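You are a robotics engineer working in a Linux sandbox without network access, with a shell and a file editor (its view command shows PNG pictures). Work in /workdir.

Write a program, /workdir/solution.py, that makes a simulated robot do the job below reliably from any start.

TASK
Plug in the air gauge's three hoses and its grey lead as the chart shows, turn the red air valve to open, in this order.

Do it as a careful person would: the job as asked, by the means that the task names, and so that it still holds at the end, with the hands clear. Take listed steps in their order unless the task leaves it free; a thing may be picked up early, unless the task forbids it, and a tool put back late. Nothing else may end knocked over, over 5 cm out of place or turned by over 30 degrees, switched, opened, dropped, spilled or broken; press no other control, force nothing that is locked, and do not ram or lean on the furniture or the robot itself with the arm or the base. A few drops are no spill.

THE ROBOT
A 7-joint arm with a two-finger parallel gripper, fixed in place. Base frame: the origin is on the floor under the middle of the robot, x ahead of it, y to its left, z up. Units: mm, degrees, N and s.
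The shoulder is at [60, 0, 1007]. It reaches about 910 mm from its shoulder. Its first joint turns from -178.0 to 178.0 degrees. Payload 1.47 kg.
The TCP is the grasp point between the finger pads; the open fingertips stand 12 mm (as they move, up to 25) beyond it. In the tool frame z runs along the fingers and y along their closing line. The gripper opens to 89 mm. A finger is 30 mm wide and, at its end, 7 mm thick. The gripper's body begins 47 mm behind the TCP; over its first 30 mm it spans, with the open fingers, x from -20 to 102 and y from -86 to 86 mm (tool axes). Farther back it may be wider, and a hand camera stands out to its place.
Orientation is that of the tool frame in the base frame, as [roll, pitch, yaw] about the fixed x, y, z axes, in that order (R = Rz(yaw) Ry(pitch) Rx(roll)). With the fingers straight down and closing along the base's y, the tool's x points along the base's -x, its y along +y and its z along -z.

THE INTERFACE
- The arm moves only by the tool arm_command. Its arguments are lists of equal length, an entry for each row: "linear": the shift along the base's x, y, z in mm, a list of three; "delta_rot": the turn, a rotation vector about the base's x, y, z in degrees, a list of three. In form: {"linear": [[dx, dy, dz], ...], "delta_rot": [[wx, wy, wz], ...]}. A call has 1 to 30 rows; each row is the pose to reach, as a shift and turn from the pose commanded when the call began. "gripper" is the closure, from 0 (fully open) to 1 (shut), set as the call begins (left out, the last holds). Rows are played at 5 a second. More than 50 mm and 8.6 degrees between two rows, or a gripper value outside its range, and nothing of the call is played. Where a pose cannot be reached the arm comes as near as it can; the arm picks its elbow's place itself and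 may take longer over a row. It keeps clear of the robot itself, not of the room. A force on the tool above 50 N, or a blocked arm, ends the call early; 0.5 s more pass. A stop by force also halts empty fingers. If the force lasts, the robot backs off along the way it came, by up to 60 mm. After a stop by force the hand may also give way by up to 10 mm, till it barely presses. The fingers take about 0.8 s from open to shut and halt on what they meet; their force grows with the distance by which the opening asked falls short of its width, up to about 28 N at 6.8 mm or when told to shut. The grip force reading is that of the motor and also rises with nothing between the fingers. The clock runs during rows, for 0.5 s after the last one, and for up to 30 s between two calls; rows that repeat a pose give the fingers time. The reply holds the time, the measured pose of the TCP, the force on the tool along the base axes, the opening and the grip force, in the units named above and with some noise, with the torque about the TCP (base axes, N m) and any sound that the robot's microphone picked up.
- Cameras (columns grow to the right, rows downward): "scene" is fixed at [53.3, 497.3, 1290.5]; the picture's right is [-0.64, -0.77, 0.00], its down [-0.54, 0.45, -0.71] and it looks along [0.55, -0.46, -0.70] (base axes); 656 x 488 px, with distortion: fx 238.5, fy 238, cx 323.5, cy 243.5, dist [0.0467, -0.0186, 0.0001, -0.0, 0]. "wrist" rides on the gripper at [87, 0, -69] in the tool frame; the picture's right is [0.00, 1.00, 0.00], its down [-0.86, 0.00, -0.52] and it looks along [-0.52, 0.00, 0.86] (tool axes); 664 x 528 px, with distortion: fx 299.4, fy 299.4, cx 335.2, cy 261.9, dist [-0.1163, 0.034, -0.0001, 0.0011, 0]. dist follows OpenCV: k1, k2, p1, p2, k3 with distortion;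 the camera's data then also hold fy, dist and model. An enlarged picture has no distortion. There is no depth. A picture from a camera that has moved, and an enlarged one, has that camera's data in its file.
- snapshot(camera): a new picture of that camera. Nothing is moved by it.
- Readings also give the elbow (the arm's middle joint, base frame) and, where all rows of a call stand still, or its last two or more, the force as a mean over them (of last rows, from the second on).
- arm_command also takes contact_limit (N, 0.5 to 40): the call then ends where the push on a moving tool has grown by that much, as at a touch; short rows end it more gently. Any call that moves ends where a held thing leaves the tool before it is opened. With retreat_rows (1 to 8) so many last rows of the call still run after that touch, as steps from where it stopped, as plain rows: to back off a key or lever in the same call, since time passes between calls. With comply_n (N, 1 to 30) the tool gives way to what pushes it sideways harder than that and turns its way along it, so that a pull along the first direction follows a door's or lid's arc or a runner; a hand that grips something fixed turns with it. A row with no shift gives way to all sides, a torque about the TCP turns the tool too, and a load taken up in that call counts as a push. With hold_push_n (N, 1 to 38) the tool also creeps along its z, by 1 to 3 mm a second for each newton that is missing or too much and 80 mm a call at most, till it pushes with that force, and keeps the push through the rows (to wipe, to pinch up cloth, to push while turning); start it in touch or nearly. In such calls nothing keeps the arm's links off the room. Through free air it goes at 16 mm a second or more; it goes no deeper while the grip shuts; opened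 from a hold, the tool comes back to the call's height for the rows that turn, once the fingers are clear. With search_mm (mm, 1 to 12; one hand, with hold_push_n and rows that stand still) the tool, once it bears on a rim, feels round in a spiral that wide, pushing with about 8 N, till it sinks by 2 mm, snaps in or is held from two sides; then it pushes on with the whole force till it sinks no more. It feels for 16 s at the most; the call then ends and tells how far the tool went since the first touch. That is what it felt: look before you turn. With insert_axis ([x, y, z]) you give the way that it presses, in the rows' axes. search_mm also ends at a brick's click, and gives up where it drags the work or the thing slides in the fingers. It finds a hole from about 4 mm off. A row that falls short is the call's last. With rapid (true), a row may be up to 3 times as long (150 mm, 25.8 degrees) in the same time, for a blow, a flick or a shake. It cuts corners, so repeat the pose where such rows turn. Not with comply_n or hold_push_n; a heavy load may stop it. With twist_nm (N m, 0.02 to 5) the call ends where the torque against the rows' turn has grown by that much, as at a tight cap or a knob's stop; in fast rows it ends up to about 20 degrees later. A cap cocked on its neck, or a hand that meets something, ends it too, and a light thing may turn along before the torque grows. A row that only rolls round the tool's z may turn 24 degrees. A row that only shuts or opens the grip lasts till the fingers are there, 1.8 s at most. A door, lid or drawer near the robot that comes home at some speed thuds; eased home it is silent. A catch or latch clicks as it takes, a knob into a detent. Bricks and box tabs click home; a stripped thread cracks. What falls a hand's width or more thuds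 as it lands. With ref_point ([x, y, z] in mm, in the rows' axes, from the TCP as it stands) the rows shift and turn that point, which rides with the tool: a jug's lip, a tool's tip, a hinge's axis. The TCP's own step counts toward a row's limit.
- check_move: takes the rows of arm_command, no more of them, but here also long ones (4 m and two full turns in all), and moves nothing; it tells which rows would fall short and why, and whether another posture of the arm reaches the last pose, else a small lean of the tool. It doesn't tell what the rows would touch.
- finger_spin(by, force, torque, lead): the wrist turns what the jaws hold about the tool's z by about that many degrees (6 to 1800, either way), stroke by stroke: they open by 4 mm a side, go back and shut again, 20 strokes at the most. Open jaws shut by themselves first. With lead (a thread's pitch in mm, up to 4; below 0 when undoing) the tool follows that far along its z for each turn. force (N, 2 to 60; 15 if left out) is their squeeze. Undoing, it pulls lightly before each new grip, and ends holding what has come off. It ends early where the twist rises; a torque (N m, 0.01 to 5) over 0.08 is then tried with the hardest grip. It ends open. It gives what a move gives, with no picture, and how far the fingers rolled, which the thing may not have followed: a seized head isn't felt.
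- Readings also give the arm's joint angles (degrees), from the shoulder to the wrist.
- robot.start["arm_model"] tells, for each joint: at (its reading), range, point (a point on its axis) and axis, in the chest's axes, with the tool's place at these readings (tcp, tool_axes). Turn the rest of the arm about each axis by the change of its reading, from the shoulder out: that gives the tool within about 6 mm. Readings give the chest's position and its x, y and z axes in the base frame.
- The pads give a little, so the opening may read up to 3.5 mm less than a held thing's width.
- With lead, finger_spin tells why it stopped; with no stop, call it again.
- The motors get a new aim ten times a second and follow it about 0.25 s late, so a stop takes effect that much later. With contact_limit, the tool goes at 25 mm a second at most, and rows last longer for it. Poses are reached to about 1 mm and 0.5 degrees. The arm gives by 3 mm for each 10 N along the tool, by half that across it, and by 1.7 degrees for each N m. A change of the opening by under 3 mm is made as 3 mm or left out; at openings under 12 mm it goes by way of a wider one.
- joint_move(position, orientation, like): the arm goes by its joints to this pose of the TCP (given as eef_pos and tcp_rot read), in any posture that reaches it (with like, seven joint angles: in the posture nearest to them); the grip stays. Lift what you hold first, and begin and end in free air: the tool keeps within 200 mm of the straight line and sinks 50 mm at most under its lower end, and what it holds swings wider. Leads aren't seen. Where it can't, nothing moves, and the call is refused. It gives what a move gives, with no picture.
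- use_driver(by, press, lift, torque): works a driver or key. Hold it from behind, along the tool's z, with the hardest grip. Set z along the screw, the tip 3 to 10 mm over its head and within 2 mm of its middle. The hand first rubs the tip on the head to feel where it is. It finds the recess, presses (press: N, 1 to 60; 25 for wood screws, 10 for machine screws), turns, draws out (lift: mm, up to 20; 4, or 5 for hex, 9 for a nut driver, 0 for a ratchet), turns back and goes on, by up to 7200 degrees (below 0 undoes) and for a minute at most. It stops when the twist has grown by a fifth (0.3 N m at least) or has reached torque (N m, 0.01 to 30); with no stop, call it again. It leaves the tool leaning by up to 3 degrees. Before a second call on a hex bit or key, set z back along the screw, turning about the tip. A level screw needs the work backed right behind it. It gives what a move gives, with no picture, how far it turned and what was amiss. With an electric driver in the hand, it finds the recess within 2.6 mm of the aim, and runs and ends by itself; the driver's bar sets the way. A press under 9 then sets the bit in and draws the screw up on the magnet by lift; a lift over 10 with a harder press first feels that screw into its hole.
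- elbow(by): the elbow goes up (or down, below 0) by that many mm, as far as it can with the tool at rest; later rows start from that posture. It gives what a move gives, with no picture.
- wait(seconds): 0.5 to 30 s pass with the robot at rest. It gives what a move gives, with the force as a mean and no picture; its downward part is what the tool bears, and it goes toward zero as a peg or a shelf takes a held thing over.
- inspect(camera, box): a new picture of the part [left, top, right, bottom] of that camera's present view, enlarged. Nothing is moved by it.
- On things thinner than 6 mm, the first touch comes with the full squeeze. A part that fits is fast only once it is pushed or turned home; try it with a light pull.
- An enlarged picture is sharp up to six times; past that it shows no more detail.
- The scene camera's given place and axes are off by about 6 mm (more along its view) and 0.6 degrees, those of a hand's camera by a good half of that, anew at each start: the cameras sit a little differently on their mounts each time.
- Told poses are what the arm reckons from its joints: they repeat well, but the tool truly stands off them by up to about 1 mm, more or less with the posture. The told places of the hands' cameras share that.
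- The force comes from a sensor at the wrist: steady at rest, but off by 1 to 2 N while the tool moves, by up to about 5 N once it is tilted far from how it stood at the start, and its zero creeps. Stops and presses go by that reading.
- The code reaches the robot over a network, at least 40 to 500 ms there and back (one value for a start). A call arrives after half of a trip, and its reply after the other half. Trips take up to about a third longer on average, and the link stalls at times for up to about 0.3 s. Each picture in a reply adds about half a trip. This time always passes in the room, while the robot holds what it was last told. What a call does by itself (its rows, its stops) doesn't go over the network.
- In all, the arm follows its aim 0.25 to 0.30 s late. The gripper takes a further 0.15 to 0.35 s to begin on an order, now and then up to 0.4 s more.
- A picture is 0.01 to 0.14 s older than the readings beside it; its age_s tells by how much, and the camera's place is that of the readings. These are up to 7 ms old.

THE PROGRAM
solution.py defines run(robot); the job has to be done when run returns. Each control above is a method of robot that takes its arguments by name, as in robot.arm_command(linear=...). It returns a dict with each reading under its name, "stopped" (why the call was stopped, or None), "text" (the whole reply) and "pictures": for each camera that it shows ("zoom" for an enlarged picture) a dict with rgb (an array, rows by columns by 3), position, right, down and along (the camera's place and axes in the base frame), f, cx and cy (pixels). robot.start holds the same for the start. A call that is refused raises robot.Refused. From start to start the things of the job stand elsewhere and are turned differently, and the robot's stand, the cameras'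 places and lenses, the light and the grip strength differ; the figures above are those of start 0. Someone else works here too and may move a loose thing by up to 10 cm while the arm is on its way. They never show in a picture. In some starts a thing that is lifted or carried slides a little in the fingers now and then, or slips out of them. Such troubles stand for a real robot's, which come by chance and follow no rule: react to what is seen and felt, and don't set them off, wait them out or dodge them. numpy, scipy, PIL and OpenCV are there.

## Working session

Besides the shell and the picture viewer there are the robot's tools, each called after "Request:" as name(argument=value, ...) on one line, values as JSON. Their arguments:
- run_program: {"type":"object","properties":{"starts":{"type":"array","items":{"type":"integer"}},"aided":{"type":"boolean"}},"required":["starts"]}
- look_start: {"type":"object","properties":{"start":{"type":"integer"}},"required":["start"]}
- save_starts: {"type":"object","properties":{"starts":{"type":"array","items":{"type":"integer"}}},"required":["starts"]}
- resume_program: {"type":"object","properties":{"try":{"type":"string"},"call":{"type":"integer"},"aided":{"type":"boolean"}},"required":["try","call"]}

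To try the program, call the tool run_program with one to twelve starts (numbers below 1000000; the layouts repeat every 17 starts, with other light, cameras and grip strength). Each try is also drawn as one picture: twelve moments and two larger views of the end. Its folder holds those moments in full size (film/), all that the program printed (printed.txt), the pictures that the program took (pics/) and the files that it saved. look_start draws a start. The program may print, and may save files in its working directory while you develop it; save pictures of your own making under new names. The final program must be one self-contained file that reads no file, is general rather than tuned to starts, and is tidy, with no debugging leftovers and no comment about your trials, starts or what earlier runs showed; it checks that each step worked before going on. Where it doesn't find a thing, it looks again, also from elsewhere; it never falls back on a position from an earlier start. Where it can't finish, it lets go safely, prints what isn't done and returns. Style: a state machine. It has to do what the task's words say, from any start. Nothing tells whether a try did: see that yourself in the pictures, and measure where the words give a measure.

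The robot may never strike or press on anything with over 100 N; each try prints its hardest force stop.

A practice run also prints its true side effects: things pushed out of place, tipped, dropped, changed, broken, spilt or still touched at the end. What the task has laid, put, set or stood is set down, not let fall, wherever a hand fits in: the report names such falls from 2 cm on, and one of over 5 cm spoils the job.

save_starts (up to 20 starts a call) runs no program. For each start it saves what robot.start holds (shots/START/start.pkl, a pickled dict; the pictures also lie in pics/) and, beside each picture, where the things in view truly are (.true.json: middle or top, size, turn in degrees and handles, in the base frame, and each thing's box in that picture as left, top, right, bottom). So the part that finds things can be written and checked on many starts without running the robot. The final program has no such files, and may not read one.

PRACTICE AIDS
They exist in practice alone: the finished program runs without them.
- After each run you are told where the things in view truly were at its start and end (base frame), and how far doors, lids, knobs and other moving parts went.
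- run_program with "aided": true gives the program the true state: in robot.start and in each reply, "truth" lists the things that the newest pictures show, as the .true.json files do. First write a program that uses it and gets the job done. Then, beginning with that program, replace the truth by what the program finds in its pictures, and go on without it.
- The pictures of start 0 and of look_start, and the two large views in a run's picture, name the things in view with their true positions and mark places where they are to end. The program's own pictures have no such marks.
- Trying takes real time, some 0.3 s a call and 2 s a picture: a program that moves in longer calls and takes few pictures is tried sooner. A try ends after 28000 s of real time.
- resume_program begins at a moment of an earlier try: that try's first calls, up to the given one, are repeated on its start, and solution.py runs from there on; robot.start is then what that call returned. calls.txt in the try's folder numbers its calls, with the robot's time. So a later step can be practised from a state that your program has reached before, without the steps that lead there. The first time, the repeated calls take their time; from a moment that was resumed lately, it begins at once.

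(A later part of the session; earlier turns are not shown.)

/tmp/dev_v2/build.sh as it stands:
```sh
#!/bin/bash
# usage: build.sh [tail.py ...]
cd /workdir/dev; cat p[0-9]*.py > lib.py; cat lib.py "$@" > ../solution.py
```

Request:
resume_program(try="034_start128", call=213)

```text
start 128: the program ran to its end; ended at 399 s after 32 calls; force stops 0; side effects: none; picture: runs/035_start128/film.png
truly, at the start (base frame, mm): blue hose middle [235.0, 409.0, 743.0]; blue hose plug middle [2.0, 394.0, 747.0], turned 94.0 degrees; blue hose plug middle [469.0, 424.0, 747.0], turned 94.0 degrees; red hose middle [10.0, 538.0, 743.0]; red hose plug middle [-219.0, 587.0, 747.0], turned 78.0 degrees; red hose plug middle [239.0, 488.0, 747.0], turned 78.0 degrees; yellow hose middle [577.0, 481.0, 743.0]; yellow hose plug middle [349.0, 533.0, 747.0], turned 77.0 degrees; yellow hose plug middle [805.0, 428.0, 747.0], turned 77.0 degrees; grey lead middle [373.0, 469.0, 743.0]; grey lead plug middle [139.0, 482.0, 747.0], turned 87.0 degrees; grey lead plug middle [606.0, 456.0, 747.0], turned 87.0 degrees; red air valve middle [24.0, 662.0, 825.0], turned to 0.0 degrees (shut 0.0, open 90.0)
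truly, at the end (base frame, mm): blue hose middle [34.0, 438.0, 745.0]; blue hose plug middle [-194.0, 418.0, 747.0], turned 82.0 degrees; blue hose plug middle [250.0, 521.0, 747.0], turned 121.0 degrees; red hose middle [120.0, 458.0, 752.0]; red hose plug middle [-87.0, 521.0, 747.0], turned 56.0 degrees; red hose plug middle [273.0, 553.0, 780.0], turned -180.0 degrees; yellow hose middle [546.0, 452.0, 751.0]; yellow hose plug middle [383.0, 553.0, 780.0], turned -1.0 degrees; yellow hose plug middle [775.0, 437.0, 747.0], turned 88.0 degrees; grey lead middle [457.0, 416.0, 752.0]; grey lead plug middle [328.0, 553.0, 780.0], turned 0.0 degrees; grey lead plug middle [670.0, 429.0, 748.0], turned 112.0 degrees; red air valve middle [24.0, 662.0, 825.0], turned to 0.0 degrees (shut 0.0, open 90.0)
truly, parts that move: red air valve turns from 0 (shut) to 90 (open) degrees: 0 at the start, 0 to 0 on the way, 0 at the end
not done: no plug is home in supply OUT
not done: no plug is home in ring gauge IN
not done: no plug is home in readout AIR
not done: no plug is home in bore gauge IN
not done: no plug is home in palm button IN
not done: the air valve is not open
```

```bash
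cd /workdir && cut -c1-190 runs/035_start128/log.txt
```

```text
== let_go
  #1 t347 [191.0 -28.2 35.2] [90.6 8.5 -0.2] F [0.0 -0.3 0.1] w 28.3  J [63 25 10 116 -4 31 -16] 
  #2 t348 [190.6 -29.1 54.8] [90.6 8.5 -0.2] F [0.2 0.1 0.1] w 28.3  J [62 22 11 116 -3 33 -16] 
  #3 t350 [191.7 -31.6 150.9] [90.6 8.8 0.1] F [0.4 0.4 0.5] w 28.3  J [60 13 13 112 0 47 -18] 
== look
  #4 t352 [-39.8 -172.4 224.6] [89.9 16.1 -0.3] F [0.8 0.2 0.4] w 88.9  J [75 -30 25 144 13 49 1] 
  #6 t355 [269.7 -172.3 225.5] [90.0 15.9 0.2] F [0.7 0.4 0.1] w 88.9  J [61 -14 -6 131 10 50 -41] 
  #8 t357 [579.3 -173.2 225.1] [90.1 15.9 0.3] F [0.5 0.5 0.1] w 88.9  J [42 35 -17 69 25 71 -69] 
   edge -261.25 gaps [-0.5 -0.6 0.0] {'supply OUT': ('[-183 -163]', 171, 0.95), 'readout AIR': ('[225 -36]', 55, 0.94), 'ring gauge IN': ('[-113 -44]', 146, 0.96), 'bore gauge IN': ('[750 -1
== choose
== shift supply OUT blue [-183 -163] 171 arc 0 [171 9 0] open 28 clutter 0
   move [-36 16] 0.0 expect [-219 -147]
  #10 t363 [-111.6 -174.2 95.6] [171.1 12.0 -0.3] F [0.2 0.2 0.3] w 28.0  J [84 -4 22 142 20 38 -81] 
  #13 t364 [-177.5 -164.5 26.2] [171.4 9.1 -0.1] F [0.0 0.5 0.2] w 28.0  J [88 13 26 138 4 26 -61] 
  #14 t366 [-177.1 -164.2 26.5] [171.4 9.1 -0.1] F [0.0 0.5 0.2] w 28.0  J [88 13 26 138 4 26 -61] 
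  #15 t369 [-176.5 -163.8 2.1] [171.4 9.1 -0.1] F [-0.2 -0.5 0.3] w 28.0  J [92 16 23 138 4 22 -61] stopped in row 12: the force on the tool changed by as much 
  #16 t371 [-176.6 -163.8 2.4] [171.4 9.1 -0.1] F [-0.4 -0.4 0.7] w 16.4  J [92 16 23 138 4 22 -61] 
  #17 t373 [-212.2 -147.7 33.9] [171.4 9.1 -0.1] F [0.3 -0.5 -0.4] w 16.4  J [94 16 24 131 2 29 -56] 
== set_down
  #18 t374 [-212.1 -147.8 34.0] [171.4 9.1 -0.1] F [0.1 -0.4 -0.4] w 16.4  J [94 16 24 131 2 29 -56] 
  #19 t376 [-212.5 -147.6 4.2] [171.4 9.1 -0.1] F [-0.1 0.7 0.4] w 16.4  J [95 21 23 131 -1 24 -54] 
== let_go
  #20 t378 [-212.5 -147.6 4.3] [171.3 9.1 -0.1] F [0.0 0.6 0.4] w 28.3  J [95 21 23 131 -1 24 -54] 
  #21 t379 [-209.6 -148.4 24.5] [171.4 9.1 -0.1] F [-0.2 0.3 0.4] w 28.3  J [93 17 24 132 1 27 -56] 
  #22 t382 [-209.1 -148.1 149.4] [171.3 8.9 -0.1] F [0.1 0.1 0.4] w 50.4  J [44 6 74 126 2 47 -55] 
== look
  #23 t387 [183.8 -171.8 300.3] [68.9 0.4 0.0] F [-0.5 -0.4 -0.2] w 50.4  J [-39 27 122 112 -23 83 20] 
  #24 t388 [183.3 -172.0 300.3] [69.0 0.3 -0.0] F [-0.6 -0.2 0.5] w 50.4  J [-60 17 136 113 -12 80 10] 
  #25 t391 [184.1 -172.2 300.2] [69.2 -0.1 -0.1] F [-0.5 -0.1 0.1] w 50.4  J [68 -12 1 113 0 79 -0] 
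  #26 t393 [-40.2 -173.2 225.4] [89.6 16.1 0.2] F [0.5 0.5 0.7] w 88.9  J [83 -29 18 144 8 48 6] 
  #28 t396 [269.7 -172.9 225.8] [90.0 16.1 0.2] F [0.2 0.4 1.2] w 88.9  J [71 -14 -15 132 7 49 -38] 
  #30 t398 [580.2 -173.2 224.9] [90.1 15.9 -0.2] F [0.1 0.1 0.9] w 88.9  J [47 36 -25 69 30 72 -71] 
   edge -261.25 gaps [-0.5 -0.5 0.1] {'supply OUT': ('[-219 -145]', 172, 0.95), 'readout AIR': ('[223 -44]', 31, 0.97), 'ring gauge IN': ('[-113 -44]', 146, 0.96), 'bore gauge IN': ('[749 -1
== choose
== report
```

Request:
resume_program(try="034_start128", call=215)

```text
start 128: the program ran to its end; ended at 400 s after 37 calls; force stops 0; side effects: none; picture: runs/036_start128/film.png
truly, at the start (base frame, mm): blue hose middle [235.0, 409.0, 743.0]; blue hose plug middle [2.0, 394.0, 747.0], turned 94.0 degrees; blue hose plug middle [469.0, 424.0, 747.0], turned 94.0 degrees; red hose middle [10.0, 538.0, 743.0]; red hose plug middle [-219.0, 587.0, 747.0], turned 78.0 degrees; red hose plug middle [239.0, 488.0, 747.0], turned 78.0 degrees; yellow hose middle [577.0, 481.0, 743.0]; yellow hose plug middle [349.0, 533.0, 747.0], turned 77.0 degrees; yellow hose plug middle [805.0, 428.0, 747.0], turned 77.0 degrees; grey lead middle [373.0, 469.0, 743.0]; grey lead plug middle [139.0, 482.0, 747.0], turned 87.0 degrees; grey lead plug middle [606.0, 456.0, 747.0], turned 87.0 degrees; red air valve middle [24.0, 662.0, 825.0], turned to 0.0 degrees (shut 0.0, open 90.0)
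truly, at the end (base frame, mm): blue hose middle [68.0, 421.0, 752.0]; blue hose plug middle [-156.0, 399.0, 747.0], turned 83.0 degrees; blue hose plug middle [218.0, 553.0, 780.0], turned -180.0 degrees; red hose middle [120.0, 458.0, 752.0]; red hose plug middle [-87.0, 521.0, 747.0], turned 56.0 degrees; red hose plug middle [273.0, 553.0, 780.0], turned -180.0 degrees; yellow hose middle [546.0, 452.0, 751.0]; yellow hose plug middle [383.0, 553.0, 780.0], turned -1.0 degrees; yellow hose plug middle [775.0, 437.0, 747.0], turned 88.0 degrees; grey lead middle [457.0, 416.0, 752.0]; grey lead plug middle [328.0, 553.0, 780.0], turned 0.0 degrees; grey lead plug middle [670.0, 429.0, 748.0], turned 112.0 degrees; red air valve middle [24.0, 662.0, 825.0], turned to 0.0 degrees (shut 0.0, open 90.0)
truly, parts that move: red air valve turns from 0 (shut) to 90 (open) degrees: 0 at the start, 0 to 0 on the way, 0 at the end
not done: no plug is home in supply OUT
not done: no plug is home in ring gauge IN
not done: no plug is home in bore gauge IN
not done: no plug is home in palm button IN
not done: the air valve is not open
```

```bash
cd /workdir && cut -c1-190 runs/036_start128/log.txt
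```

```text
== let_go
  #1 t350 [190.8 -23.8 35.1] [90.2 8.8 0.2] F [0.5 -0.1 -0.0] w 28.3  J [63 26 10 116 -3 31 -16] 
  #2 t351 [190.6 -24.4 55.2] [90.2 9.3 -0.0] F [0.2 0.2 0.0] w 28.3  J [62 23 11 116 -3 33 -16] 
  #3 t353 [191.0 -26.5 150.3] [90.2 9.3 -0.0] F [0.8 0.2 0.1] w 28.3  J [61 14 13 112 -0 46 -17] 
== look
  #4 t355 [-39.3 -172.6 225.1] [89.9 15.9 -0.2] F [0.7 0.3 0.0] w 88.9  J [75 -30 25 144 13 49 1] 
  #6 t358 [270.3 -173.0 225.5] [90.1 15.9 0.0] F [0.7 0.6 0.5] w 88.9  J [60 -14 -6 132 10 49 -41] 
  #8 t360 [578.9 -172.3 225.9] [90.1 16.0 0.0] F [0.2 -0.0 0.7] w 88.9  J [42 34 -17 70 25 71 -68] 
   edge -261.25 gaps [5.8 -0.5 -0.5 0.1] {'supply OUT': ('[-183 -164]', 172, 0.94), 'ring gauge IN': ('[-113 -44]', 146, 0.96), 'bore gauge IN': ('[748 -127]', -3, 0.96), 'palm button IN': (
== choose
== take_in_socket readout AIR
  #10 t364 [192.2 -25.5 64.9] [89.7 9.2 0.0] F [-0.1 0.5 0.4] w 28.0 d 7.8 e [-0.2 29.6] T [-0.10 0.00 0.00] J [81 22 -9 116 10 34 -24] 
  #11 t366 [192.5 -25.5 65.3] [89.7 9.2 -0.1] F [-0.1 0.5 0.4] w 28.0 d 7.8 e [-0.0 30.0] T [-0.10 0.00 0.00] J [81 22 -9 116 10 34 -24] 
  #12 t368 [192.6 -25.0 35.7] [89.7 9.2 0.0] F [0.4 -0.5 -0.2] w 28.0 d 8.3 e [0.2 0.4] T [-0.03 0.06 0.01] J [80 25 -7 116 11 31 -25] 
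  #13 t369 [192.8 -24.9 36.0] [89.7 9.2 -0.1] F [0.3 -0.4 -0.1] w 28.0 d 8.4 e [0.3 0.7] T [-0.03 0.05 0.01] J [80 25 -7 116 11 31 -25] 
  #14 t371 [190.8 -25.3 35.5] [90.1 9.0 0.2] F [-2.0 -1.1 0.7] w 16.4 d 8.1 e [-1.7 0.2] T [-0.02 0.10 0.09] J [80 25 -7 116 11 31 -26] 
== push_home
  #15 t373 [190.7 -25.1 35.5] [90.0 8.8 0.2] F [-2.3 -6.5 3.2] w 16.4 d 8.3 e [-1.8 0.2] T [-0.04 0.11 0.09] J [80 25 -7 116 11 31 -25] 
  #16 t374 [190.6 -24.4 35.8] [89.9 8.5 0.3] F [-2.5 -10.2 3.4] w 16.4 d 9.0 e [-1.9 0.5] T [-0.11 0.10 0.08] J [80 25 -7 115 11 32 -25] 
  #17 t375 [190.6 -24.1 35.7] [89.9 8.6 -0.1] F [-1.9 -11.8 2.7] w 16.4 d 9.3 e [-1.9 0.4] T [-0.18 0.08 0.06] J [80 25 -8 116 10 32 -25] 
  #18 t376 [190.7 -23.8 35.8] [89.9 8.5 -0.1] F [-1.3 -13.5 2.3] w 16.4 d 9.6 e [-1.8 0.5] T [-0.25 0.09 0.04] J [81 25 -8 115 10 32 -24] 
  #19 t378 [190.5 -23.3 35.6] [89.7 8.9 0.0] F [-0.6 -15.4 3.0] w 16.4 d 10.0 e [-1.9 0.2] T [-0.31 0.13 0.04] J [80 25 -7 116 11 31 -25] 
  #20 t379 [190.6 -19.0 35.7] [89.9 9.2 -0.3] F [-0.7 -11.7 -0.2] w 16.4 d 14.3 e [-1.9 0.4] T [-0.27 0.08 0.01] J [80 26 -7 115 11 31 -25]  heard: snap
  #21 t380 [190.6 -19.0 35.5] [90.2 9.5 -0.1] F [1.8 -2.4 -6.1] w 16.4 d 14.3 e [-1.9 0.3] T [-0.27 0.03 -0.07] J [80 26 -7 115 11 30 -25] 
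  #22 t381 [190.5 -19.0 35.6] [90.0 9.3 -0.1] F [0.7 -3.0 -4.2] w 16.4 d 14.3 e [-2.0 0.3] T [-0.20 0.06 -0.03] J [80 26 -7 115 11 31 -25] 
  #23 t382 [190.5 -19.0 35.7] [89.9 9.1 0.3] F [1.4 -2.2 -4.1] w 16.4 d 14.3 e [-2.0 0.4] T [-0.23 0.05 -0.02] J [80 26 -7 115 11 31 -25] 
  #24 t384 [190.7 -18.9 35.6] [90.3 9.3 -0.3] F [0.6 -1.7 -0.1] w 16.4 d 14.4 e [-1.9 0.3] T [-0.16 0.05 -0.05] J [80 26 -7 115 10 31 -25] 
== tug
  #25 t385 [190.5 -19.0 35.5] [89.8 9.4 0.0] F [0.7 1.7 -0.0] w 16.4 d 14.3 e [-2.0 0.2] T [-0.01 0.03 -0.01] J [80 26 -7 115 11 31 -25] 
  #26 t386 [190.7 -19.1 35.8] [90.3 9.0 0.2] F [0.6 4.1 -0.3] w 16.4 d 14.3 e [-1.8 0.5] T [-0.01 0.03 -0.04] J [80 26 -7 115 11 32 -25] 
  #27 t387 [190.4 -19.1 35.8] [89.8 9.0 0.2] F [-0.4 0.1 -0.2] w 16.4 d 14.3 e [-2.0 0.5] T [0.00 0.03 0.01] J [80 26 -7 115 11 32 -25] 
   socket_error [0.0 0.0 0.0]
== let_go
  #28 t389 [191.1 -19.1 35.5] [89.8 9.0 0.2] F [-0.5 0.1 -0.1] w 28.3  J [80 26 -7 115 11 32 -25] 
  #29 t390 [191.0 -22.6 55.6] [89.8 9.0 0.2] F [-0.0 0.3 0.3] w 28.3  J [80 23 -7 115 10 34 -24] 
  #30 t392 [191.1 -21.8 150.4] [89.8 9.0 0.2] F [0.3 -0.1 0.1] w 28.3  J [80 14 -7 110 6 47 -21] 
== look
  #31 t394 [-39.9 -173.1 225.6] [89.8 16.1 -0.5] F [0.2 0.1 0.4] w 88.9  J [94 -28 7 144 -0 48 12] 
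  #33 t397 [270.3 -172.3 225.8] [90.2 16.2 0.1] F [-0.0 0.2 0.5] w 88.9  J [84 -15 -28 132 3 49 -35] 
  #35 t399 [579.9 -172.5 225.0] [90.3 16.0 0.3] F [0.4 0.4 -0.3] w 88.9  J [53 38 -36 68 38 76 -74] 
   edge -261.25 gaps [-0.2 -0.2 -0.5 0.3] {'supply OUT': ('[-181 -164]', 173, 0.95), 'ring gauge IN': ('[-113 -44]', 146, 0.96), 'bore gauge IN': ('[748 -127]', -3, 0.96), 'palm button IN': 
== choose
== report
```

```bash
cd /workdir && dev/build.sh dbg.py x_full.py && python3 -c "print([(s,s%17) for s in range(306,323)])" && cat dev/p2_bench.py dev/p3_survey.py dev/p4_plugs.py
```

```text
[(306, 0), (307, 1), (308, 2), (309, 3), (310, 4), (311, 5), (312, 6), (313, 7), (314, 8), (315, 9), (316, 10), (317, 11), (318, 12), (319, 13), (320, 14), (321, 15), (322, 16)]

# ---------------------------------------------------------------- the gauge's make

SOCKETS = {'supply OUT': 0.0, 'ring gauge IN': 100.0, 'readout AIR': 192.5, 'readout A': 247.5,
           'readout KEY': 302.5, 'readout B': 357.5, 'bore gauge IN': 450.0, 'palm button IN': 550.0}
WIRING = {                  # the chart: each cord's two sockets, from left to right
    'blue': ('supply OUT', 'readout AIR'), 'red': ('ring gauge IN', 'readout A'),
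    'yellow': ('readout B', 'bore gauge IN'), 'grey': ('readout KEY', 'palm button IN')}
SOCKET_HEIGHT = 40.0
VALVE = vec(0, 98, 89)
VALVE_OPEN = 135.0          # bearing of the lever when it points to OPEN
BOXES = np.array([          # x from, x to, y from, y to, top
    [-38, 38, 0, 131, 73], [-26, 26, 72, 124, 92], [59, 141, 0, 81, 73], [62, 138, 4, 80, 95],
    [162, 389, 0, 133, 73], [178, 367, 66, 150, 125], [178, 367, 80, 160, 190],
    [409, 491, 0, 81, 73], [438, 462, 29, 53, 126], [514, 586, 0, 71, 73], [522, 578, 8, 64, 92]], float)
MARKS = {                   # points on the devices' tops, by their colour
    'blue': [(-22, 14, 72), (22, 14, 72), (0, 36, 72), (-27, 120, 72), (28, 88, 72)],
    'red': [(0, 98, 88)],
    'dark': [(100, 42, 90), (419, 10, 72), (481, 10, 72), (419, 70, 72), (481, 70, 72)],
    'pale': [(180, 20, 72), (230, 35, 72), (275, 20, 72), (320, 35, 72), (370, 20, 72)],
    'green': [(550, 36, 90), (538, 36, 88), (562, 36, 88), (550, 24, 88), (550, 48, 88)],
    'yellow': [(521, 6, 70), (579, 6, 70), (521, 64, 70), (579, 64, 70)]}


# ---------------------------------------------------------------- finding the row

def paint_maps(rgb):
    """How well each pixel fits each of the devices' paints, from 0 to 1."""
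    image = blur(rgb, 0.7) + 6
    red, green, blue = np.moveaxis(np.log(image), -1, 0)
    light = image.mean(2) / np.percentile(image.mean(2), 70)
    plain = 1 - ramp(np.log(image.max(2) / image.min(2)), 0.25, 0.45)
    return {'blue': ramp(blue - red, 0.3, 0.6) * ramp(blue - green, 0.1, 0.25),
            'red': ramp(red - green, 0.45, 0.75),
            'green': ramp(green - red, 0.2, 0.45) * ramp(green - blue, 0.1, 0.3),
            'yellow': ramp(green - blue, 0.5, 0.85) * (1 - ramp(red - green, 0.35, 0.55)),
            'dark': (1 - ramp(light, 0.5, 0.75)) * plain,
            'pale': ramp(light, 0.55, 0.8) * plain}


def find_row(pictures):
    """The bench frame that puts the devices' paints where the pictures show them,
    and how well it does so, from 0 to 1."""
    views = [View(picture) for picture in pictures]
    paints = [paint_maps(view.rgb) for view in views]
    cell, reach = 10.0, 150

    def overhead(level):
        plane = sheet((-reach * cell, -reach * cell, level), (cell, 0, 0), (0, cell, 0), 2 * reach, 2 * reach)
        return {name: blur(np.max([view.sample(maps[name], plane) for view, maps in zip(views, paints)], 0), 1.0)
                for name in MARKS}

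    guesses = []
    for top in range(660, 841, 40):
        maps = overhead(top + 78)
        for yaw in range(0, 360, 3):
            score = 0
            for name, marks in MARKS.items():
                shifts = np.round(np.array(marks) @ turn('z', yaw).T / cell).astype(int) + reach // 2
                score = score + sum(maps[name][j:j + reach, i:i + reach] for i, j, _ in shifts) / len(marks)
            j, i = np.unravel_index(np.argmax(score), score.shape)
            guesses.append((score[j, i], ((i - reach // 2) * cell, (j - reach // 2) * cell, top, yaw)))

    def misfit(place, smooth):
        frame, total = Frame(place[:3], place[3]), 0.0
        for name, marks in MARKS.items():
            points = frame.to_base(marks)[None]
            seen = np.array([view.sample(maps[name], points)[0] for view, maps in zip(views, smooth)])
            total += 0.7 * seen.max(0).mean() + 0.3 * seen.mean()
        return -total / len(MARKS)

    smooth = [{name: 0.5 * (blur(image, 1.0) + blur(image, 4.0)) for name, image in maps.items()} for maps in paints]
    fits = [minimize(misfit, guess, args=(smooth,), method='Nelder-Mead', options={
        'initial_simplex': np.vstack([guess, guess + np.diag([12, 12, 20, 2])]), 'xatol': 0.5, 'fatol': 1e-3})
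        for _, guess in sorted(guesses, reverse=True)[:4]]
    best = min(fits, key=lambda fit: fit.fun).x
    return Frame(best[:3], wrap(best[3])), -misfit(best, paints)


def find_lever(view):
    """Bearing (0 to 180) of the valve's red lever; None if it does not show."""
    plane = sheet(VALVE - (40, 40, 0), (0.5, 0, 0), (0, 0.5, 0), 161, 161)
    red = view.sample(paint_maps(view.rgb)['red'], plane) > 0.5
    points = plane[ndimage.binary_fill_holes(ndimage.binary_closing(red, iterations=4))][:, :2]
    if len(points) < 1500:
        return None
    spreads, ways = np.linalg.eigh(np.cov(points.T))
    return bearing(ways[:, 1]) % 180 if spreads[1] > 2 * spreads[0] else None

# ---------------------------------------------------------------- sockets and camera

FINGERS_IN_VIEW = np.array([(-120, 300), (-112, 42), (-160, 42), (-235, 135), (-400, 215), (-400, 300)])


def unhidden(view):
    """The part of a wrist picture that the hand leaves free."""
    mask = np.ones(view.rgb.shape[:2], np.uint8)
    if view.picture.get('opening', 89) < 80:
        mask[round(view.centre[1]) + 22:] = 0
    for side in (1, -1):
        cv2.fillPoly(mask, [np.round(FINGERS_IN_VIEW * (side, 1) + view.centre).astype(np.int32)], 0)
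    mask[-32:] = 0
    return mask


def disc_mean(image, inner, outer):
    steps = np.arange(-math.ceil(outer), math.ceil(outer) + 1)
    radius = np.hypot(*np.meshgrid(steps, steps))
    kernel = ramp(outer - radius, -0.5, 0.5) * (ramp(radius - inner, -0.5, 0.5) if inner else 1)
    return cv2.filter2D(image, -1, kernel / kernel.sum(), borderType=cv2.BORDER_REPLICATE)


def peak(score):
    """Column and row of the maximum to a fraction of a cell; None on the rim."""
    row, column = np.unravel_index(np.argmax(score), score.shape)
    if not (0 < row < score.shape[0] - 1 and 0 < column < score.shape[1] - 1):
        return None
    offsets = [(after - before) / (2 * (2 * top - before - after) + 1e-9)
               for before, top, after in (score[row, column - 1:column + 2], score[row - 1:row + 2, column])]
    return vec(column, row) + offsets


def spot_sockets(view, slack):
    """Pixels of the sockets, dark holes in brass nuts, that lie within slack of their places."""
    cell, left, high = 0.5, -60.0, 90.0
    face = sheet((left, 0, high), (cell, 0, 0), (0, 0, -cell), 1340, 200)
    free = cv2.erode(view.sample(unhidden(view), face), np.ones((37, 37), np.uint8)) > 0
    red, _, blue = np.moveaxis(view.sample(view.rgb.astype(np.float32), face) + 8, -1, 0)
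    nut = disc_mean(red, 5.2 / cell, 7.6 / cell)
    hole = (nut - disc_mean(red, 0, 3.6 / cell)) / nut
    brass = disc_mean((red - blue) / (red + blue), 5.2 / cell, 7.6 / cell)
    score = np.clip(hole, 0, 1) * ramp(brass, 0.1, 0.3) * free

    def window(x, shift, half):
        column, row = np.round(vec(x - left, high - SOCKET_HEIGHT) / cell + shift).astype(int)
        return slice(row - half, row + half + 1), slice(column - half, column + half + 1)

    half = round(slack / cell)
    joint = sum(ndimage.maximum_filter(score, 7)[window(x, 0, half)] for x in SOCKETS.values())
    shift = np.array(np.unravel_index(np.argmax(blur(joint, 2)), joint.shape)[::-1]) - half
    found = {}
    for name, x in SOCKETS.items():
        rows, columns = window(x, shift, 14)
        sight = view.place - vec(x, 0, SOCKET_HEIGHT)
        at = peak(score[rows, columns])
        if at is not None and score[rows, columns].max() > 0.22 and -sight[1] > 0.4 * np.linalg.norm(sight):
            column, row = at + (columns.start, rows.start)
            if free[int(row) - 2:int(row) + 3, int(column) - 2:int(column) + 3].all():
                found[name] = view.project(vec(left + column * cell, 0, high - row * cell))
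    return found


def fit_bench(pictures, frame, mount, slack, top=None):
    """Bench frame and camera mount that put the sockets where all pictures show them.
    Also gives the number of sightings that agree within 2 pixels."""
    seen = [(picture, spot_sockets(View(picture, frame, mount), slack)) for picture in pictures]
    seen = [(picture, np.array([(SOCKETS[name], 0, SOCKET_HEIGHT) for name in found]), np.array(list(found.values())))
            for picture, found in seen if found]
    if len(seen) < 3:
        return frame, mount, 0

    def offsets(guess):
        return np.vstack([View(picture, Frame(guess[:3], guess[3]), guess[4:]).project(places) - pixels
                          for picture, places, pixels in seen])

    def misfit(guess):
        touch = [] if top is None else [(guess[2] - top) / 0.4]
        return np.r_[offsets(guess).ravel(), guess[4:7] / 5, guess[7:] / 0.6, touch]

    best = least_squares(misfit, np.r_[frame.origin, frame.yaw, mount], loss='soft_l1').x
    return Frame(best[:3], best[3]), best[4:], int((np.linalg.norm(offsets(best), axis=1) < 2).sum())

# ---------------------------------------------------------------- plugs and cords

PLUG_AXIS = 7.35        # height of a lying plug's axis
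PLUG_WIDTHS = 13.0, 18.3    # as the gripper may read them
PIN_TIP, BODY_FRONT, BODY_BACK, BOOT_BACK = 26.0, 12.0, -16.0, -26.0    # from the plug's middle
CORD_LENGTH = 420.0
CORD_STEP = 6.0


class Plug:
    """A plug: its middle, the way that its pin points and the run of its cord.
    One that has not been seen, only inferred from its cord, has no score."""

    def __init__(self, colour, place, yaw, score=0.0):
        self.colour, self.place, self.yaw, self.score = colour, vec(*place[:2], PLUG_AXIS), yaw, score
        self.cord = np.zeros((0, 3))

    def at(self, along):
        return self.place + along * heading(self.yaw)

    def uncurled(self, socket):
        """This plug, with its yaw so counted that turning it to the socket puts no curl in its cord."""
        away = 180 if socket == WIRING[self.colour][0] else 0
        self.yaw = away + wrap(self.yaw - away)
        return self

    def far_end(self):
        """The other plug, as it would lie if the cord ran straight on from where it is lost to view."""
        yaw = bearing(self.cord[-1] - self.cord[-4])
        unseen = np.arange(1, CORD_LENGTH / CORD_STEP - len(self.cord) + 2)[:, None] * CORD_STEP * heading(yaw)
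        cord = np.vstack([self.cord, self.cord[-1] + unseen])[::-1]
        plug = Plug(self.colour, cord[0] - BOOT_BACK * heading(yaw), yaw)
        plug.cord = cord
        return plug


def tint(view, points):
    """Logarithm of the colour at the points."""
    return np.log(view.sample(view.rgb.astype(np.float32), points) + 5)


def colour_cast(shade, cell):
    """The hue that each cell has in common with its surroundings."""
    coarse = np.clip(cv2.resize(shade, None, fx=cell / 3, fy=cell / 3, interpolation=cv2.INTER_AREA), -0.5, 0.3)
    cast = cv2.medianBlur(np.uint8((coarse - coarse.mean(2, keepdims=True)) * 200 + 128.5), 21)
    return cv2.resize((cast.astype(np.float32) - 128) / 200, shade.shape[1::-1])


def cord_paints(shade):
    """How well each cell fits each cord's colour and the plugs' black boots, given
    the logarithm of its colour over that of the bare bench."""
    red, green, blue = np.moveaxis(shade, -1, 0)
    cool, light = blue - red, shade.mean(-1)
    paints = {'blue': ramp(cool, 0.35, 0.8),
              'red': ramp(red - green, 0.3, 0.75),
              'yellow': ramp(green - blue, 0.3, 0.8) * (1 - ramp(red - green, 0.35, 0.6)),
              'boot': ramp(-shade.max(-1), 0.55, 1.0)}
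    near_blue = cv2.dilate(ramp(cool, 0.3, 0.45), np.ones((5, 5), np.uint8))
    paints['grey'] = ramp(cool, 0.04, 0.11) * (1 - near_blue) * (1 - paints['boot']) * (1 - ramp(light, 0.0, 0.15))
    return paints


def body_corners(place, yaw, back=BODY_BACK, front=BODY_FRONT, radius=8.5):
    ring = np.radians(np.arange(0, 360, 60))
    corners = [(along, radius * math.cos(a), radius * math.sin(a)) for along in (back, front) for a in ring]
    return place + np.array(corners) @ turn('z', yaw).T


def seat(socket):
    """Middle of a plug that is home in this socket."""
    return vec(SOCKETS[socket], -BODY_FRONT, SOCKET_HEIGHT)


class BenchMap:
    """What lies at one level over the bench top, pieced together from the nearest of some views."""

    def __init__(self, views, low, high, cell, plugged=(), level=PLUG_AXIS):
        self.low, self.cell = np.array(low, float), cell
        columns, rows = np.ceil((np.array(high) - self.low) / cell).astype(int)
        plane = sheet((*low, level), (cell, 0, 0), (0, cell, 0), columns, rows)
        shade, nearest = np.zeros((rows, columns, 3), np.float32), np.full((rows, columns), np.inf)
        for view in views:
            free = unhidden(view)
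            for x0, x1, y0, y1, top in BOXES:
                free[view.outline(grid((x0, x1), (y0, y1), (level, top)))] = 0
            for socket in plugged:
                free[view.outline(body_corners(seat(socket), 90, BOOT_BACK - 6, radius=12))] = 0
            shown = view.sample(free, plane) > 0
            distance = np.where(shown, np.linalg.norm(plane - view.place, axis=-1), np.inf)
            inside = shown & (plane[..., 1] > min(-235, high[1] - 60))
            if inside.any():
                own = tint(view, plane)
                own -= np.median(own[inside & (distance <= np.percentile(distance[inside], 40))], axis=0)
                better = distance < nearest
                shade[better], nearest[better] = own[better], distance[better]
        self.shown = np.isfinite(nearest)
        bare = (np.abs(shade[..., 2] - shade[..., 0]) < 0.07) & (np.abs(shade.mean(2)) < 0.5) & self.shown
        beyond = np.flatnonzero((bare.sum(1) < 0.35 * self.shown.sum(1)) & (plane[:, 0, 1] < -180))
        self.edge = plane[beyond.max(), 0, 1] if len(beyond) else low[1]
        on_top = plane[..., 1:2] > self.edge + 4
        ground = np.where(on_top, colour_cast(shade * on_top, cell), colour_cast(shade, cell))
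        self.shade = blur((shade - ground) * self.shown[..., None], 0.6 / cell)
        self.paints = {name: paint * self.shown for name, paint in cord_paints(self.shade).items()}

    def read(self, image, points):
        cells = (np.asarray(points)[..., :2] - self.low) / self.cell
        return ndimage.map_coordinates(image, [cells[..., 1], cells[..., 0]], order=1)

    def likeness(self, colour, poses):
        """How much each of the poses (x, y, yaw) looks like a plug of this colour."""
        cos, sin = np.cos(np.radians(poses[:, 2:])), np.sin(np.radians(poses[:, 2:]))

        def mean(paint, along, across):
            a, b = grid(along, across).T
            points = np.stack([poses[:, :1] + a * cos - b * sin, poses[:, 1:2] + a * sin + b * cos], -1)
            return self.read(self.paints[paint], points).mean(1)

        body = np.linspace(-12, 10, 7)
        return (0.55 * mean(colour, body, (-7, -3.5, 0, 3.5, 7)) + 0.35 * mean('boot', (-23, -21, -19), (-2, 0, 2))
                + 0.1 * mean(colour, (-34, -30), (-1, 1)) - 0.25 * mean(colour, body, (-10.5, 10.5))
                - 0.15 * mean(colour, (14.5, 18), (-7, 7)) - 0.1 * mean(colour, (-22, -19), (-8, 8)))

    def plugs(self, colour):
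        """What looks like a plug of this colour, the likeliest first."""
        blobs = disc_mean(self.paints[colour], 0, 8 / self.cell)
        found = []
        for _ in range(5):
            row, column = np.unravel_index(np.argmax(blobs), blobs.shape)
            if blobs[row, column] < 0.4:
                break
            cv2.circle(blobs, (int(column), int(row)), round(20 / self.cell), 0, -1)
            pose = vec(*(self.low + self.cell * vec(column, row)), 0)
            for shifts, turns in ((np.arange(-12, 13, 3), np.arange(-180, 180, 12)),
                                  (np.arange(-3, 3.1, 1), np.arange(-12, 13, 3)),
                                  (np.arange(-1, 1.1, 0.33), np.arange(-4, 4.1, 1))):
                poses = pose + grid(shifts, shifts, turns)
                scores = self.likeness(colour, poses)
                pose = poses[scores > scores.max() - 0.004].mean(0) if len(turns) < 20 else poses[np.argmax(scores)]
            found.append(Plug(colour, pose[:2], wrap(pose[2]), scores.max()))
        distinct = []
        for plug in sorted(found, key=lambda p: -p.score):
            if plug.score > 0.45 and all(np.linalg.norm(plug.place - p.place) > 14 for p in distinct):
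                plug.cord = self.trace(plug)
                distinct.append(plug)
        return distinct

    def seat_gap(self, socket, colour):
        """How far a plug of this colour stands out from home in the socket; None if there is none."""
        poses = vec(*seat(socket)[:2], 90) + grid(np.arange(-3, 3.1, 1), np.arange(-13, 4.1, 0.5), (-4, 0, 4))
        scores = self.likeness(colour, poses)
        if scores.max() < 0.5:
            return None
        return seat(socket)[1] - poses[scores > scores.max() - 0.01, 1].mean()

    def run_near(self, colour, point, yaw, within):
        """Where, and which way, a cord passes beside this point; None if it does not."""
        moves = grid(np.arange(-within, within + 0.1, 0.5), np.arange(-40, 41, 5))
        points, ways = point + moves[:, :1] * heading(yaw + 90), headings(yaw + moves[:, 1])
        paint = blur(self.paints[colour], 2 / self.cell)
        fits = np.mean([self.read(paint, points + ahead * ways) for ahead in range(-15, 16, 5)], 0)
        best = np.argmax(fits - np.abs(moves) @ (0.005, 0.001))
        return (points[best], yaw + moves[best, 1]) if fits[best] > 0.25 else None

    def trace(self, plug):
        """Points along a plug's cord, as far as it can be followed."""
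        paint = blur(self.paints[plug.colour], 1.5 / self.cell)
        paths, ways, totals = plug.at(BOOT_BACK)[None, None, :2], vec(plug.yaw + 180), vec(0)
        best, best_total = paths[0], 0.0
        bends = vec(-24, -12, -5, 0, 5, 12, 24)
        for _ in range(round(CORD_LENGTH / CORD_STEP) - 1):
            new_ways = (ways[:, None] + bends).ravel()
            parents = np.repeat(np.arange(len(ways)), len(bends))
            ends = paths[parents, -1] + CORD_STEP * headings(new_ways)[:, :2]
            gains = self.read(paint, ends) - 0.3 - np.tile((bends / 40) ** 2, len(ways))
            order = np.argsort(-(totals[parents] + gains))
            _, first = np.unique(np.round(np.c_[ends / 1.5, new_ways / 10][order]), axis=0, return_index=True)
            keep = order[np.sort(first)[:80]]
            paths = np.concatenate([paths[parents[keep]], ends[keep, None]], 1)
            ways, totals = new_ways[keep], totals[parents[keep]] + gains[keep]
            if totals[0] > best_total:
                best, best_total = paths[0], totals[0]
            elif totals[0] < best_total - 3:
                break
        return np.c_[best, np.full(len(best), 2.5)]
```

```bash
cd /workdir && cat dev/p4z_inhand.py dev/p6_plan.py
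```

```text
# ---------------------------------------------------------------- the plug in the fingers

def plug_edges(colour):
    """Points on a plug's edges in its own axes, with the edges' directions and the normals
    of the faces that meet there; the last array marks those that roll with the hexagon."""
    ahead, edges = vec(1, 0, 0), []

    def out(degrees):
        return vec(0, math.cos(math.radians(degrees)), math.sin(math.radians(degrees)))

    def line(start, end, count, normals=(UP, UP), rolls=False):
        a, b = (along * ahead + radius * out(degrees) for along, radius, degrees in (start, end))
        edges.extend((a + (b - a) * (k + 0.5) / count, b - a, *normals, rolls) for k in range(count))

    def arc(along, radius, degrees):
        edges.extend((along * ahead + radius * out(d), out(d + 90), UP, UP, False) for d in degrees)

    for d in range(0, 360, 60):
        side = out(d + 30)
        line((-14, 8.5, d), (10, 8.5, d), 8, (out(d - 30), side), True)
        for along, radius, count, normal in ((BODY_FRONT, 7.6, 3, ahead), (11, 8.5, 3, side),
                                             (-14.8, 8.5, 3, side), (-17.4, 6.8, 5, side - 0.4 * ahead)):
            line((along, radius, d), (along, radius, d + 60), count, (normal, normal), True)
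    pin = 2.9 if colour == 'grey' else 4.1
    for d in (0, 180):
        line((14, pin, d), (23, pin, d), 7)
        line((-21, 4.2, d), (BOOT_BACK, 3.5, d), 3)
    arc(BODY_FRONT, pin, range(30, 151, 20))
    arc(PIN_TIP - 1.2, pin, range(30, 151, 20))
    arc(PIN_TIP, pin - 1.2, range(230, 311, 20))
    arc(BOOT_BACK, 3.5, range(30, 151, 15))
    return [np.array(column) for column in zip(*edges)]


class EdgeFit:
    """Scores poses of a held plug by the edges in an enlarged wrist picture.  A pose is the
    middle in the tool's axes from the fingertips, the tool pitch at which the plug is level,
    its skew and its roll."""

    def __init__(self, view, tip, axes, colour):
        self.edges = plug_edges(colour)
        self.image = np.log(view.rgb.astype(np.float32) + 12)
        self.eye = axes.T @ (view.place - tip)
        self.lens = axes.T @ view.axes @ np.array([[view.focal[0], 0, 0], [0, view.focal[1], 0], [*view.centre, 1]])
        self.pixel = view.focal[0] / 1240
        self.tensor = None

    def sharpen(self, sigma):
        """Measure the picture's edges at this scale, each against the strongest near it."""
        sigma *= self.pixel
        smooth = blur(self.image, sigma)
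        du, dv = cv2.Sobel(smooth, -1, 1, 0) * sigma / 8, cv2.Sobel(smooth, -1, 0, 1) * sigma / 8
        tensor = np.stack([(du * du).sum(2), (du * dv).sum(2), (dv * dv).sum(2)], -1)
        size = 2 * round(1.5 * sigma) + 1
        strongest = blur(cv2.dilate(np.sqrt(tensor[..., 0] + tensor[..., 2]), np.ones((size, size), np.uint8)), sigma)
        self.tensor = tensor / (strongest[..., None] + 0.04) ** 2

    def scores(self, poses):
        points, ways, first, second, rolls = self.edges
        level = np.diag([1, -1, -1]) @ Rotation.from_euler('YZ', poses[:, 3:5], degrees=True).as_matrix()
        rolled = level @ Rotation.from_euler('x', poses[:, 5:], degrees=True).as_matrix()

        def placed(vectors):
            return np.where(rolls[:, None], vectors @ rolled.transpose(0, 2, 1), vectors @ level.transpose(0, 2, 1))

        offsets = placed(points)
        sight = poses[:, None, :3] + offsets - self.eye
        facing = np.minimum((placed(first) * sight).sum(-1), (placed(second) * sight).sum(-1))
        _, across, up = np.moveaxis(offsets @ level, -1, 0)
        behind_pin = rolls * (up < 0) * (1 - ramp(np.abs(across), 4, 5))
        in_pads = (sight[..., 0] + self.eye[0] < 15) * ramp(np.abs(across), 7.6, 8.2)
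        shown = ramp(-facing, 0, 22) * (1 - behind_pin) * (1 - in_pads)
        seen, step = sight @ self.lens, placed(ways) @ self.lens
        pixels = seen[..., :2] / seen[..., 2:]
        u, v = np.moveaxis(step[..., :2] - pixels * step[..., 2:], -1, 0)
        uu, uv, vv = np.moveaxis(cv2.remap(self.tensor, pixels.astype(np.float32), None, cv2.INTER_LINEAR), -1, 0)
        strength = np.sqrt(np.maximum(uu * v * v - 2 * uv * u * v + vv * u * u, 0) / (u * u + v * v))
        return (shown * strength).sum(1) / shown.sum(1)

    def best(self, middle, pitch):
        """The pose that fits best near this guess, and its score."""
        deeper = (middle - self.eye) / np.linalg.norm(middle - self.eye)
        moves = np.eye(6)
        moves[:3, :3] = np.cross((0, 1, 0), deeper), deeper, (0, 1, 0)
        self.sharpen(6.0)
        poses = []
        for roll in range(-30, 30, 12):
            trials = np.r_[middle, pitch, 0, 0] + grid(np.arange(-11, 11.1, 1), (-5, 0, 5), np.arange(-2.4, 2.5, 1.2),
                                                       np.arange(-14, 22, 7), (0,), (roll,)) @ moves
            poses.extend(trials[np.argsort(-self.scores(trials))[:3]])
        poses = np.array(poses)
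        scatter = np.random.default_rng(0).normal(size=(9, 40, 6)) * (0.4, 1.5, 0.3, 2.5, 1.0, 5.0) @ moves
        for sigma, spread, keep in ((4.0, 1.2, 6), (2.5, 0.9, 2), (1.8, 0.5, 1), (1.4, 0.25, 1)):
            self.sharpen(sigma)
            for k, steps in enumerate(scatter):
                trials = poses[:, None] + np.r_[steps, -steps] * spread * 0.92 ** k
                scores = self.scores(trials.reshape(-1, 6)).reshape(len(poses), -1)
                poses = np.take_along_axis(trials, np.argsort(-scores)[:, :7, None], 1).mean(1)
            poses = poses[np.argsort(-self.scores(poses))[:keep]]
        return poses[0], float(self.scores(poses)[0])

# ---------------------------------------------------------------- planning grasps

def hand_points(opening):
    """Points on the hand's outside, in the tool's axes from between the fingertips."""
    parts = [grid(np.linspace(-16, 16, 5), (side * (opening / 2 + out),), (-height,))
             for side in (1, -1) for height, out in ((0, 7), (12, 14), (27, 14), (42, 14))]
    parts += [grid((-8, 0, 8), (side * (opening / 2 + out),), (-height,))
              for side in (1, -1) for height, out in ((45, 21), (52, 29), (58, 36), (63, 44), (68, 52), (78, 52))]
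    parts.append(grid(np.linspace(-22, 28, 5), np.linspace(-53, 53, 9), (-72, -100)))
    parts += [grid((x,), (-13, 0, 13), (-height,)) for x, height in ((96, 92), (108, 112), (75, 105), (50, 125))]
    parts.append(grid((-58, -40), (-18, 0, 18), (-105,)))
    return np.vstack(parts)


def clearance(points, plugged=()):
    """Distance of each point from the devices and the plugs that stand out of them."""
    boxes = np.vstack([BOXES] + [(SOCKETS[s] - 9, SOCKETS[s] + 9, -55, 0, SOCKET_HEIGHT + 9) for s in plugged])
    x, y, z = np.moveaxis(np.asarray(points, float)[..., None], -2, 0)
    gaps = np.stack([np.maximum(boxes[:, 0] - x, x - boxes[:, 1]),
                     np.maximum(boxes[:, 2] - y, y - boxes[:, 3]), z - boxes[:, 4]])
    return (np.linalg.norm(np.maximum(gaps, 0), axis=0) + np.minimum(gaps.max(0), 0)).min(-1)


def corner_drop(axes, opening):
    """How far the fingers' lowest corner lies under the point between their tips."""
    return 15 * abs(axes[2, 0]) + (opening / 2 + 7) * abs(axes[2, 1])


class Grasp:
    """A hold on a plug, or on its cord so far (arc) behind its boot, from the bench."""

    def __init__(self, plug, arc, point, angles, opening, clutter, cost):
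        self.plug, self.arc, self.point, self.angles = plug, arc, point, angles
        self.opening, self.clutter, self.cost = opening, clutter, cost
        self.axes = attitude(*angles)
        down = self.axes[:, 2]
        self.tip = point + down * (corner_drop(self.axes, opening) - point[2]) / down[2]

    def moved(self, point, yaw):
        return Grasp(self.plug, self.arc, point, vec(yaw, *self.angles[1:]), self.opening, self.clutter, self.cost)


def follow_hand(grasp, shifts, turns):
    """Where the plug, the way that it points and the cord behind the hand come to lie after each of some
    moves.  Near the hand they move with it; farther along the cord, the plug is trailed or pushed."""
    plug, hands = grasp.plug, grasp.point + shifts
    length = span(plug.place - grasp.point)
    pointing = bearing(plug.place - grasp.point) if grasp.arc else plug.yaw
    pushed = np.maximum(shifts @ heading(pointing), 0)[:, None] * heading(pointing)
    trailing = plug.place + pushed - hands
    trailing *= length / np.maximum(span(trailing), 1)[:, None]
    stiff = float(np.interp(grasp.arc, (50, 130, 190, 270), (1, 0.9, 0.6, 0.2)))
    places = hands + stiff * length * headings(pointing + turns) + (1 - stiff) * trailing
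    return places, plug.yaw + stiff * turns, hands - 90 * headings(pointing + turns)


class Planner:
    """Chooses grasps and moves from a map of the bench top, away from where holds have failed."""

    def __init__(self, arm, bench, plugged, bad_holds=()):
        self.arm, self.bench, self.plugged, self.bad_holds = arm, bench, plugged, bad_holds
        self.anything = np.max(list(bench.paints.values()), 0)
        self.others = {colour: np.max([bench.paints[c] for c in WIRING if c != colour], 0) for colour in WIRING}

    def clutter(self, colour, point, yaw, thickness, opening, aside=0.0):
        """Area in mm2 of whatever else lies under the fingers or between them."""
        along, across = grid(np.arange(-17, 18, 2), np.arange(-opening / 2 - 8, opening / 2 + 8.1, 1) + aside).T
        points = point + along[:, None] * heading(yaw) + across[:, None] * heading(yaw + 90)
        beside = np.abs(across) > thickness / 2 + 2.5
        weight = np.where(np.abs(across - aside) > opening / 2 - 1, 1.0, 0.5) * (points[:, 1] > self.bench.edge + 3)
        found = np.where(beside, self.bench.read(self.anything, points), self.bench.read(self.others[colour], points))
        return 2 * float((ramp(found, 0.3, 0.7) * weight).sum())

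    def fits(self, grasp):
        outward = bearing(grasp.tip - self.arm.shoulder)
        return (abs(grasp.angles[0] - outward) < 152 and self.arm.spare_reach(grasp.tip, grasp.axes) > 10
                and all(span(grasp.point - place) > radius for place, radius in self.bad_holds)
                and clearance(grasp.tip + hand_points(grasp.opening) @ grasp.axes.T, self.plugged).min() > 3)

    def first_fitting(self, grasps):
        return next((g for g in sorted(grasps, key=lambda g: g.cost) if self.fits(g)), None)

    def body_grasps(self, plug, offsets, flips, pitches, rolls):
        for offset, opening, aside in itertools.product(offsets, (28, 23), (0, -3, 3)):
            if not plug.score or abs(aside) > opening / 2 - 10:
                continue
            clutter = self.clutter(plug.colour, plug.at(offset), plug.yaw, 17, opening, aside)
            point = plug.at(offset) + aside * heading(plug.yaw + 90)
            for flip, pitch, roll in itertools.product(flips, pitches, rolls):
                cost = (clutter / 10 + (28 - opening) / 10 + abs(aside) / 6 + abs(offset + 7) / 10
                        + abs(pitch - 9) / 6 + (roll / 9) ** 2)
                angles = vec(self.arm.unwind(plug.yaw + flip, point), pitch, roll)
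                yield Grasp(plug, 0, point, angles, opening, clutter, cost)

    def cord_grasps(self, plug, turning):
        aloft = [seat(socket) for socket in WIRING[plug.colour] if socket in self.plugged]
        shown = self.bench.read(self.bench.paints[plug.colour], plug.cord) > 0.4
        for k in range(4, len(plug.cord) - 3, 2):
            point, yaw = plug.cord[k], bearing(plug.cord[k - 2] - plug.cord[k + 2])
            if (not shown[k - 1:k + 2].any() or point[1] < self.bench.edge + 10
                    or any(np.linalg.norm(point - place) < 135 for place in aloft)):
                continue
            clutter = self.clutter(plug.colour, point, yaw, 7, 18)
            for flip, pitch, roll in itertools.product((0, 180), (0, 8), (0, -5, 5, -9, 9)):
                angles = vec(self.arm.unwind(yaw + flip, point), pitch, roll)
                cost = (1 + clutter / 10 + k * CORD_STEP / 70 + pitch / 8 + (roll / 6) ** 2
                        + abs(angles[0] + turning - bearing(point - self.arm.shoulder)) / 300)
                yield Grasp(plug, k * CORD_STEP, point, angles, 18, clutter, cost)

    def grasp_to_plug_in(self, plug, tolerated):
        """A hold with the pin towards the camera and the fingers clear of the body's front."""
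        grasps = self.body_grasps(plug, (-7, -10), (0,), (9, 14), (0, -5, 5, -9, 9, -13, 13))
        return self.first_fitting(g for g in grasps if g.clutter < tolerated and abs(g.angles[0] - plug.yaw) < 1)

    def grasp_to_shift(self, plug, turning=0):
        """Any hold by which a plug can be moved, best one that leaves the wrist room for this turn."""
        grasps = itertools.chain(self.body_grasps(plug, (-7, 3, 12), (0, 180), (0, 9, 18), (0, -9, 9, -16, 16)),
                                 self.cord_grasps(plug, turning))
        return self.first_fitting(g for g in grasps if g.clutter < 150)

    def bare_spot(self):
        """A place on the bench top, in front of the devices, that is far from every cord."""
        room = ndimage.distance_transform_edt((self.anything < 0.4) & self.bench.shown) * self.bench.cell
        spots = grid(np.arange(0, 450, 10), np.arange(-200, -79, 10), (0,))
        return spots[np.argmax(np.minimum(self.bench.read(room, spots), 60) - np.abs(spots[:, 0] - 250) / 20)]

    def shift_for(self, grasp, far_end, errand):
        """Shift and turn of the hand that leave the plug where it is easy to take.  The errand gives the cost
        of the plug's places and of how far the hand draws away from the cord's far end."""
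        plug, arm = grasp.plug, self.arm
        moves = grid(np.arange(-300, 301, 12), np.arange(-160, 161, 16), (0, -20, 20, -40, 40, -70, 70))
        shifts, turns = np.c_[moves[:, :2], np.zeros(len(moves))], moves[:, 2]
        hands = grasp.point + shifts
        places, yaws, tails = follow_hand(grasp, shifts, turns)
        drawn = span(hands - far_end) - span(grasp.point - far_end)

        def outward(points):
            return np.degrees(np.arctan2(*(points - arm.shoulder).T[1::-1]))

        effort = np.abs(shifts @ heading(grasp.angles[0] + 90)) / 120 + span(shifts) / 200 + np.abs(turns) / 70
        room = clearance(places, self.plugged)
        walls = (over(-room, -60, 3) + over(-room, -95, 35) + over(places[:, 1], -50, 40)
                 + over(-clearance(hands, self.plugged), -min(70, clearance(grasp.point, self.plugged)), 1)
                 + over(-clearance(tails), -15, 10))
        edges = over(self.bench.edge + 100 - places[:, 1], 0, 40) + over(-places[:, 0], 330, 4)
        for points, margin in ((places, 55), (hands, 35), (tails, 10)):
            edges += over(self.bench.edge + margin - points[:, 1], 0, 4)
        reach = (over(span(places - arm.shoulder), arm.stretch + 30, 8) + over(-span(places - arm.shoulder), -320, 10)
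                 + over(span(hands - arm.shoulder), arm.stretch + 60, 1) + over(np.abs(yaws - outward(places)), 135, 5)
                 + over(np.abs(grasp.angles[0] + turns - outward(hands)), 150, 1))
        reach += sum(over(-span(places - place), -radius - 15, 5) for place, radius in self.bad_holds)
        if any(end in self.plugged for end in WIRING[plug.colour]):
            reach += over(drawn, max(CORD_LENGTH - grasp.arc - 40 - span(grasp.point - far_end), 0), 2)
        crowding = self.crowding(grasp, places, yaws, hands, tails)
        best = np.argmin(effort + walls + edges + reach + crowding + errand(places, drawn))
        return shifts[best], turns[best]

    def crowding(self, grasp, places, yaws, hands, tails):
        """Cost of laying a plug and its cord on others, and of dragging the plug against them."""
        plug = grasp.plug
        crowd = blur(self.others[plug.colour], 9 / self.bench.cell)
        cost = 8 * sum(self.bench.read(crowd, places + along * headings(yaws)) for along in (-25, -7, 12))
        cost += sum(self.bench.read(crowd, hands + part * (tails - hands)) for part in (0, 0.3, 0.6, 0.9, 1.2))
        if grasp.arc > 55:
            lengths = np.maximum(span(places - plug.place), 1)[:, None]
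            ways = (places - plug.place) / lengths
            met = np.max([self.bench.read(crowd, plug.place + (12 + part * (lengths - 12)) * ways)
                          for part in np.linspace(0, 1, 12)], 0)
            cost += met + (14 * met + (0 if plug.score else 2)) * (ways @ heading(plug.yaw + 90)) ** 2
        return cost
```

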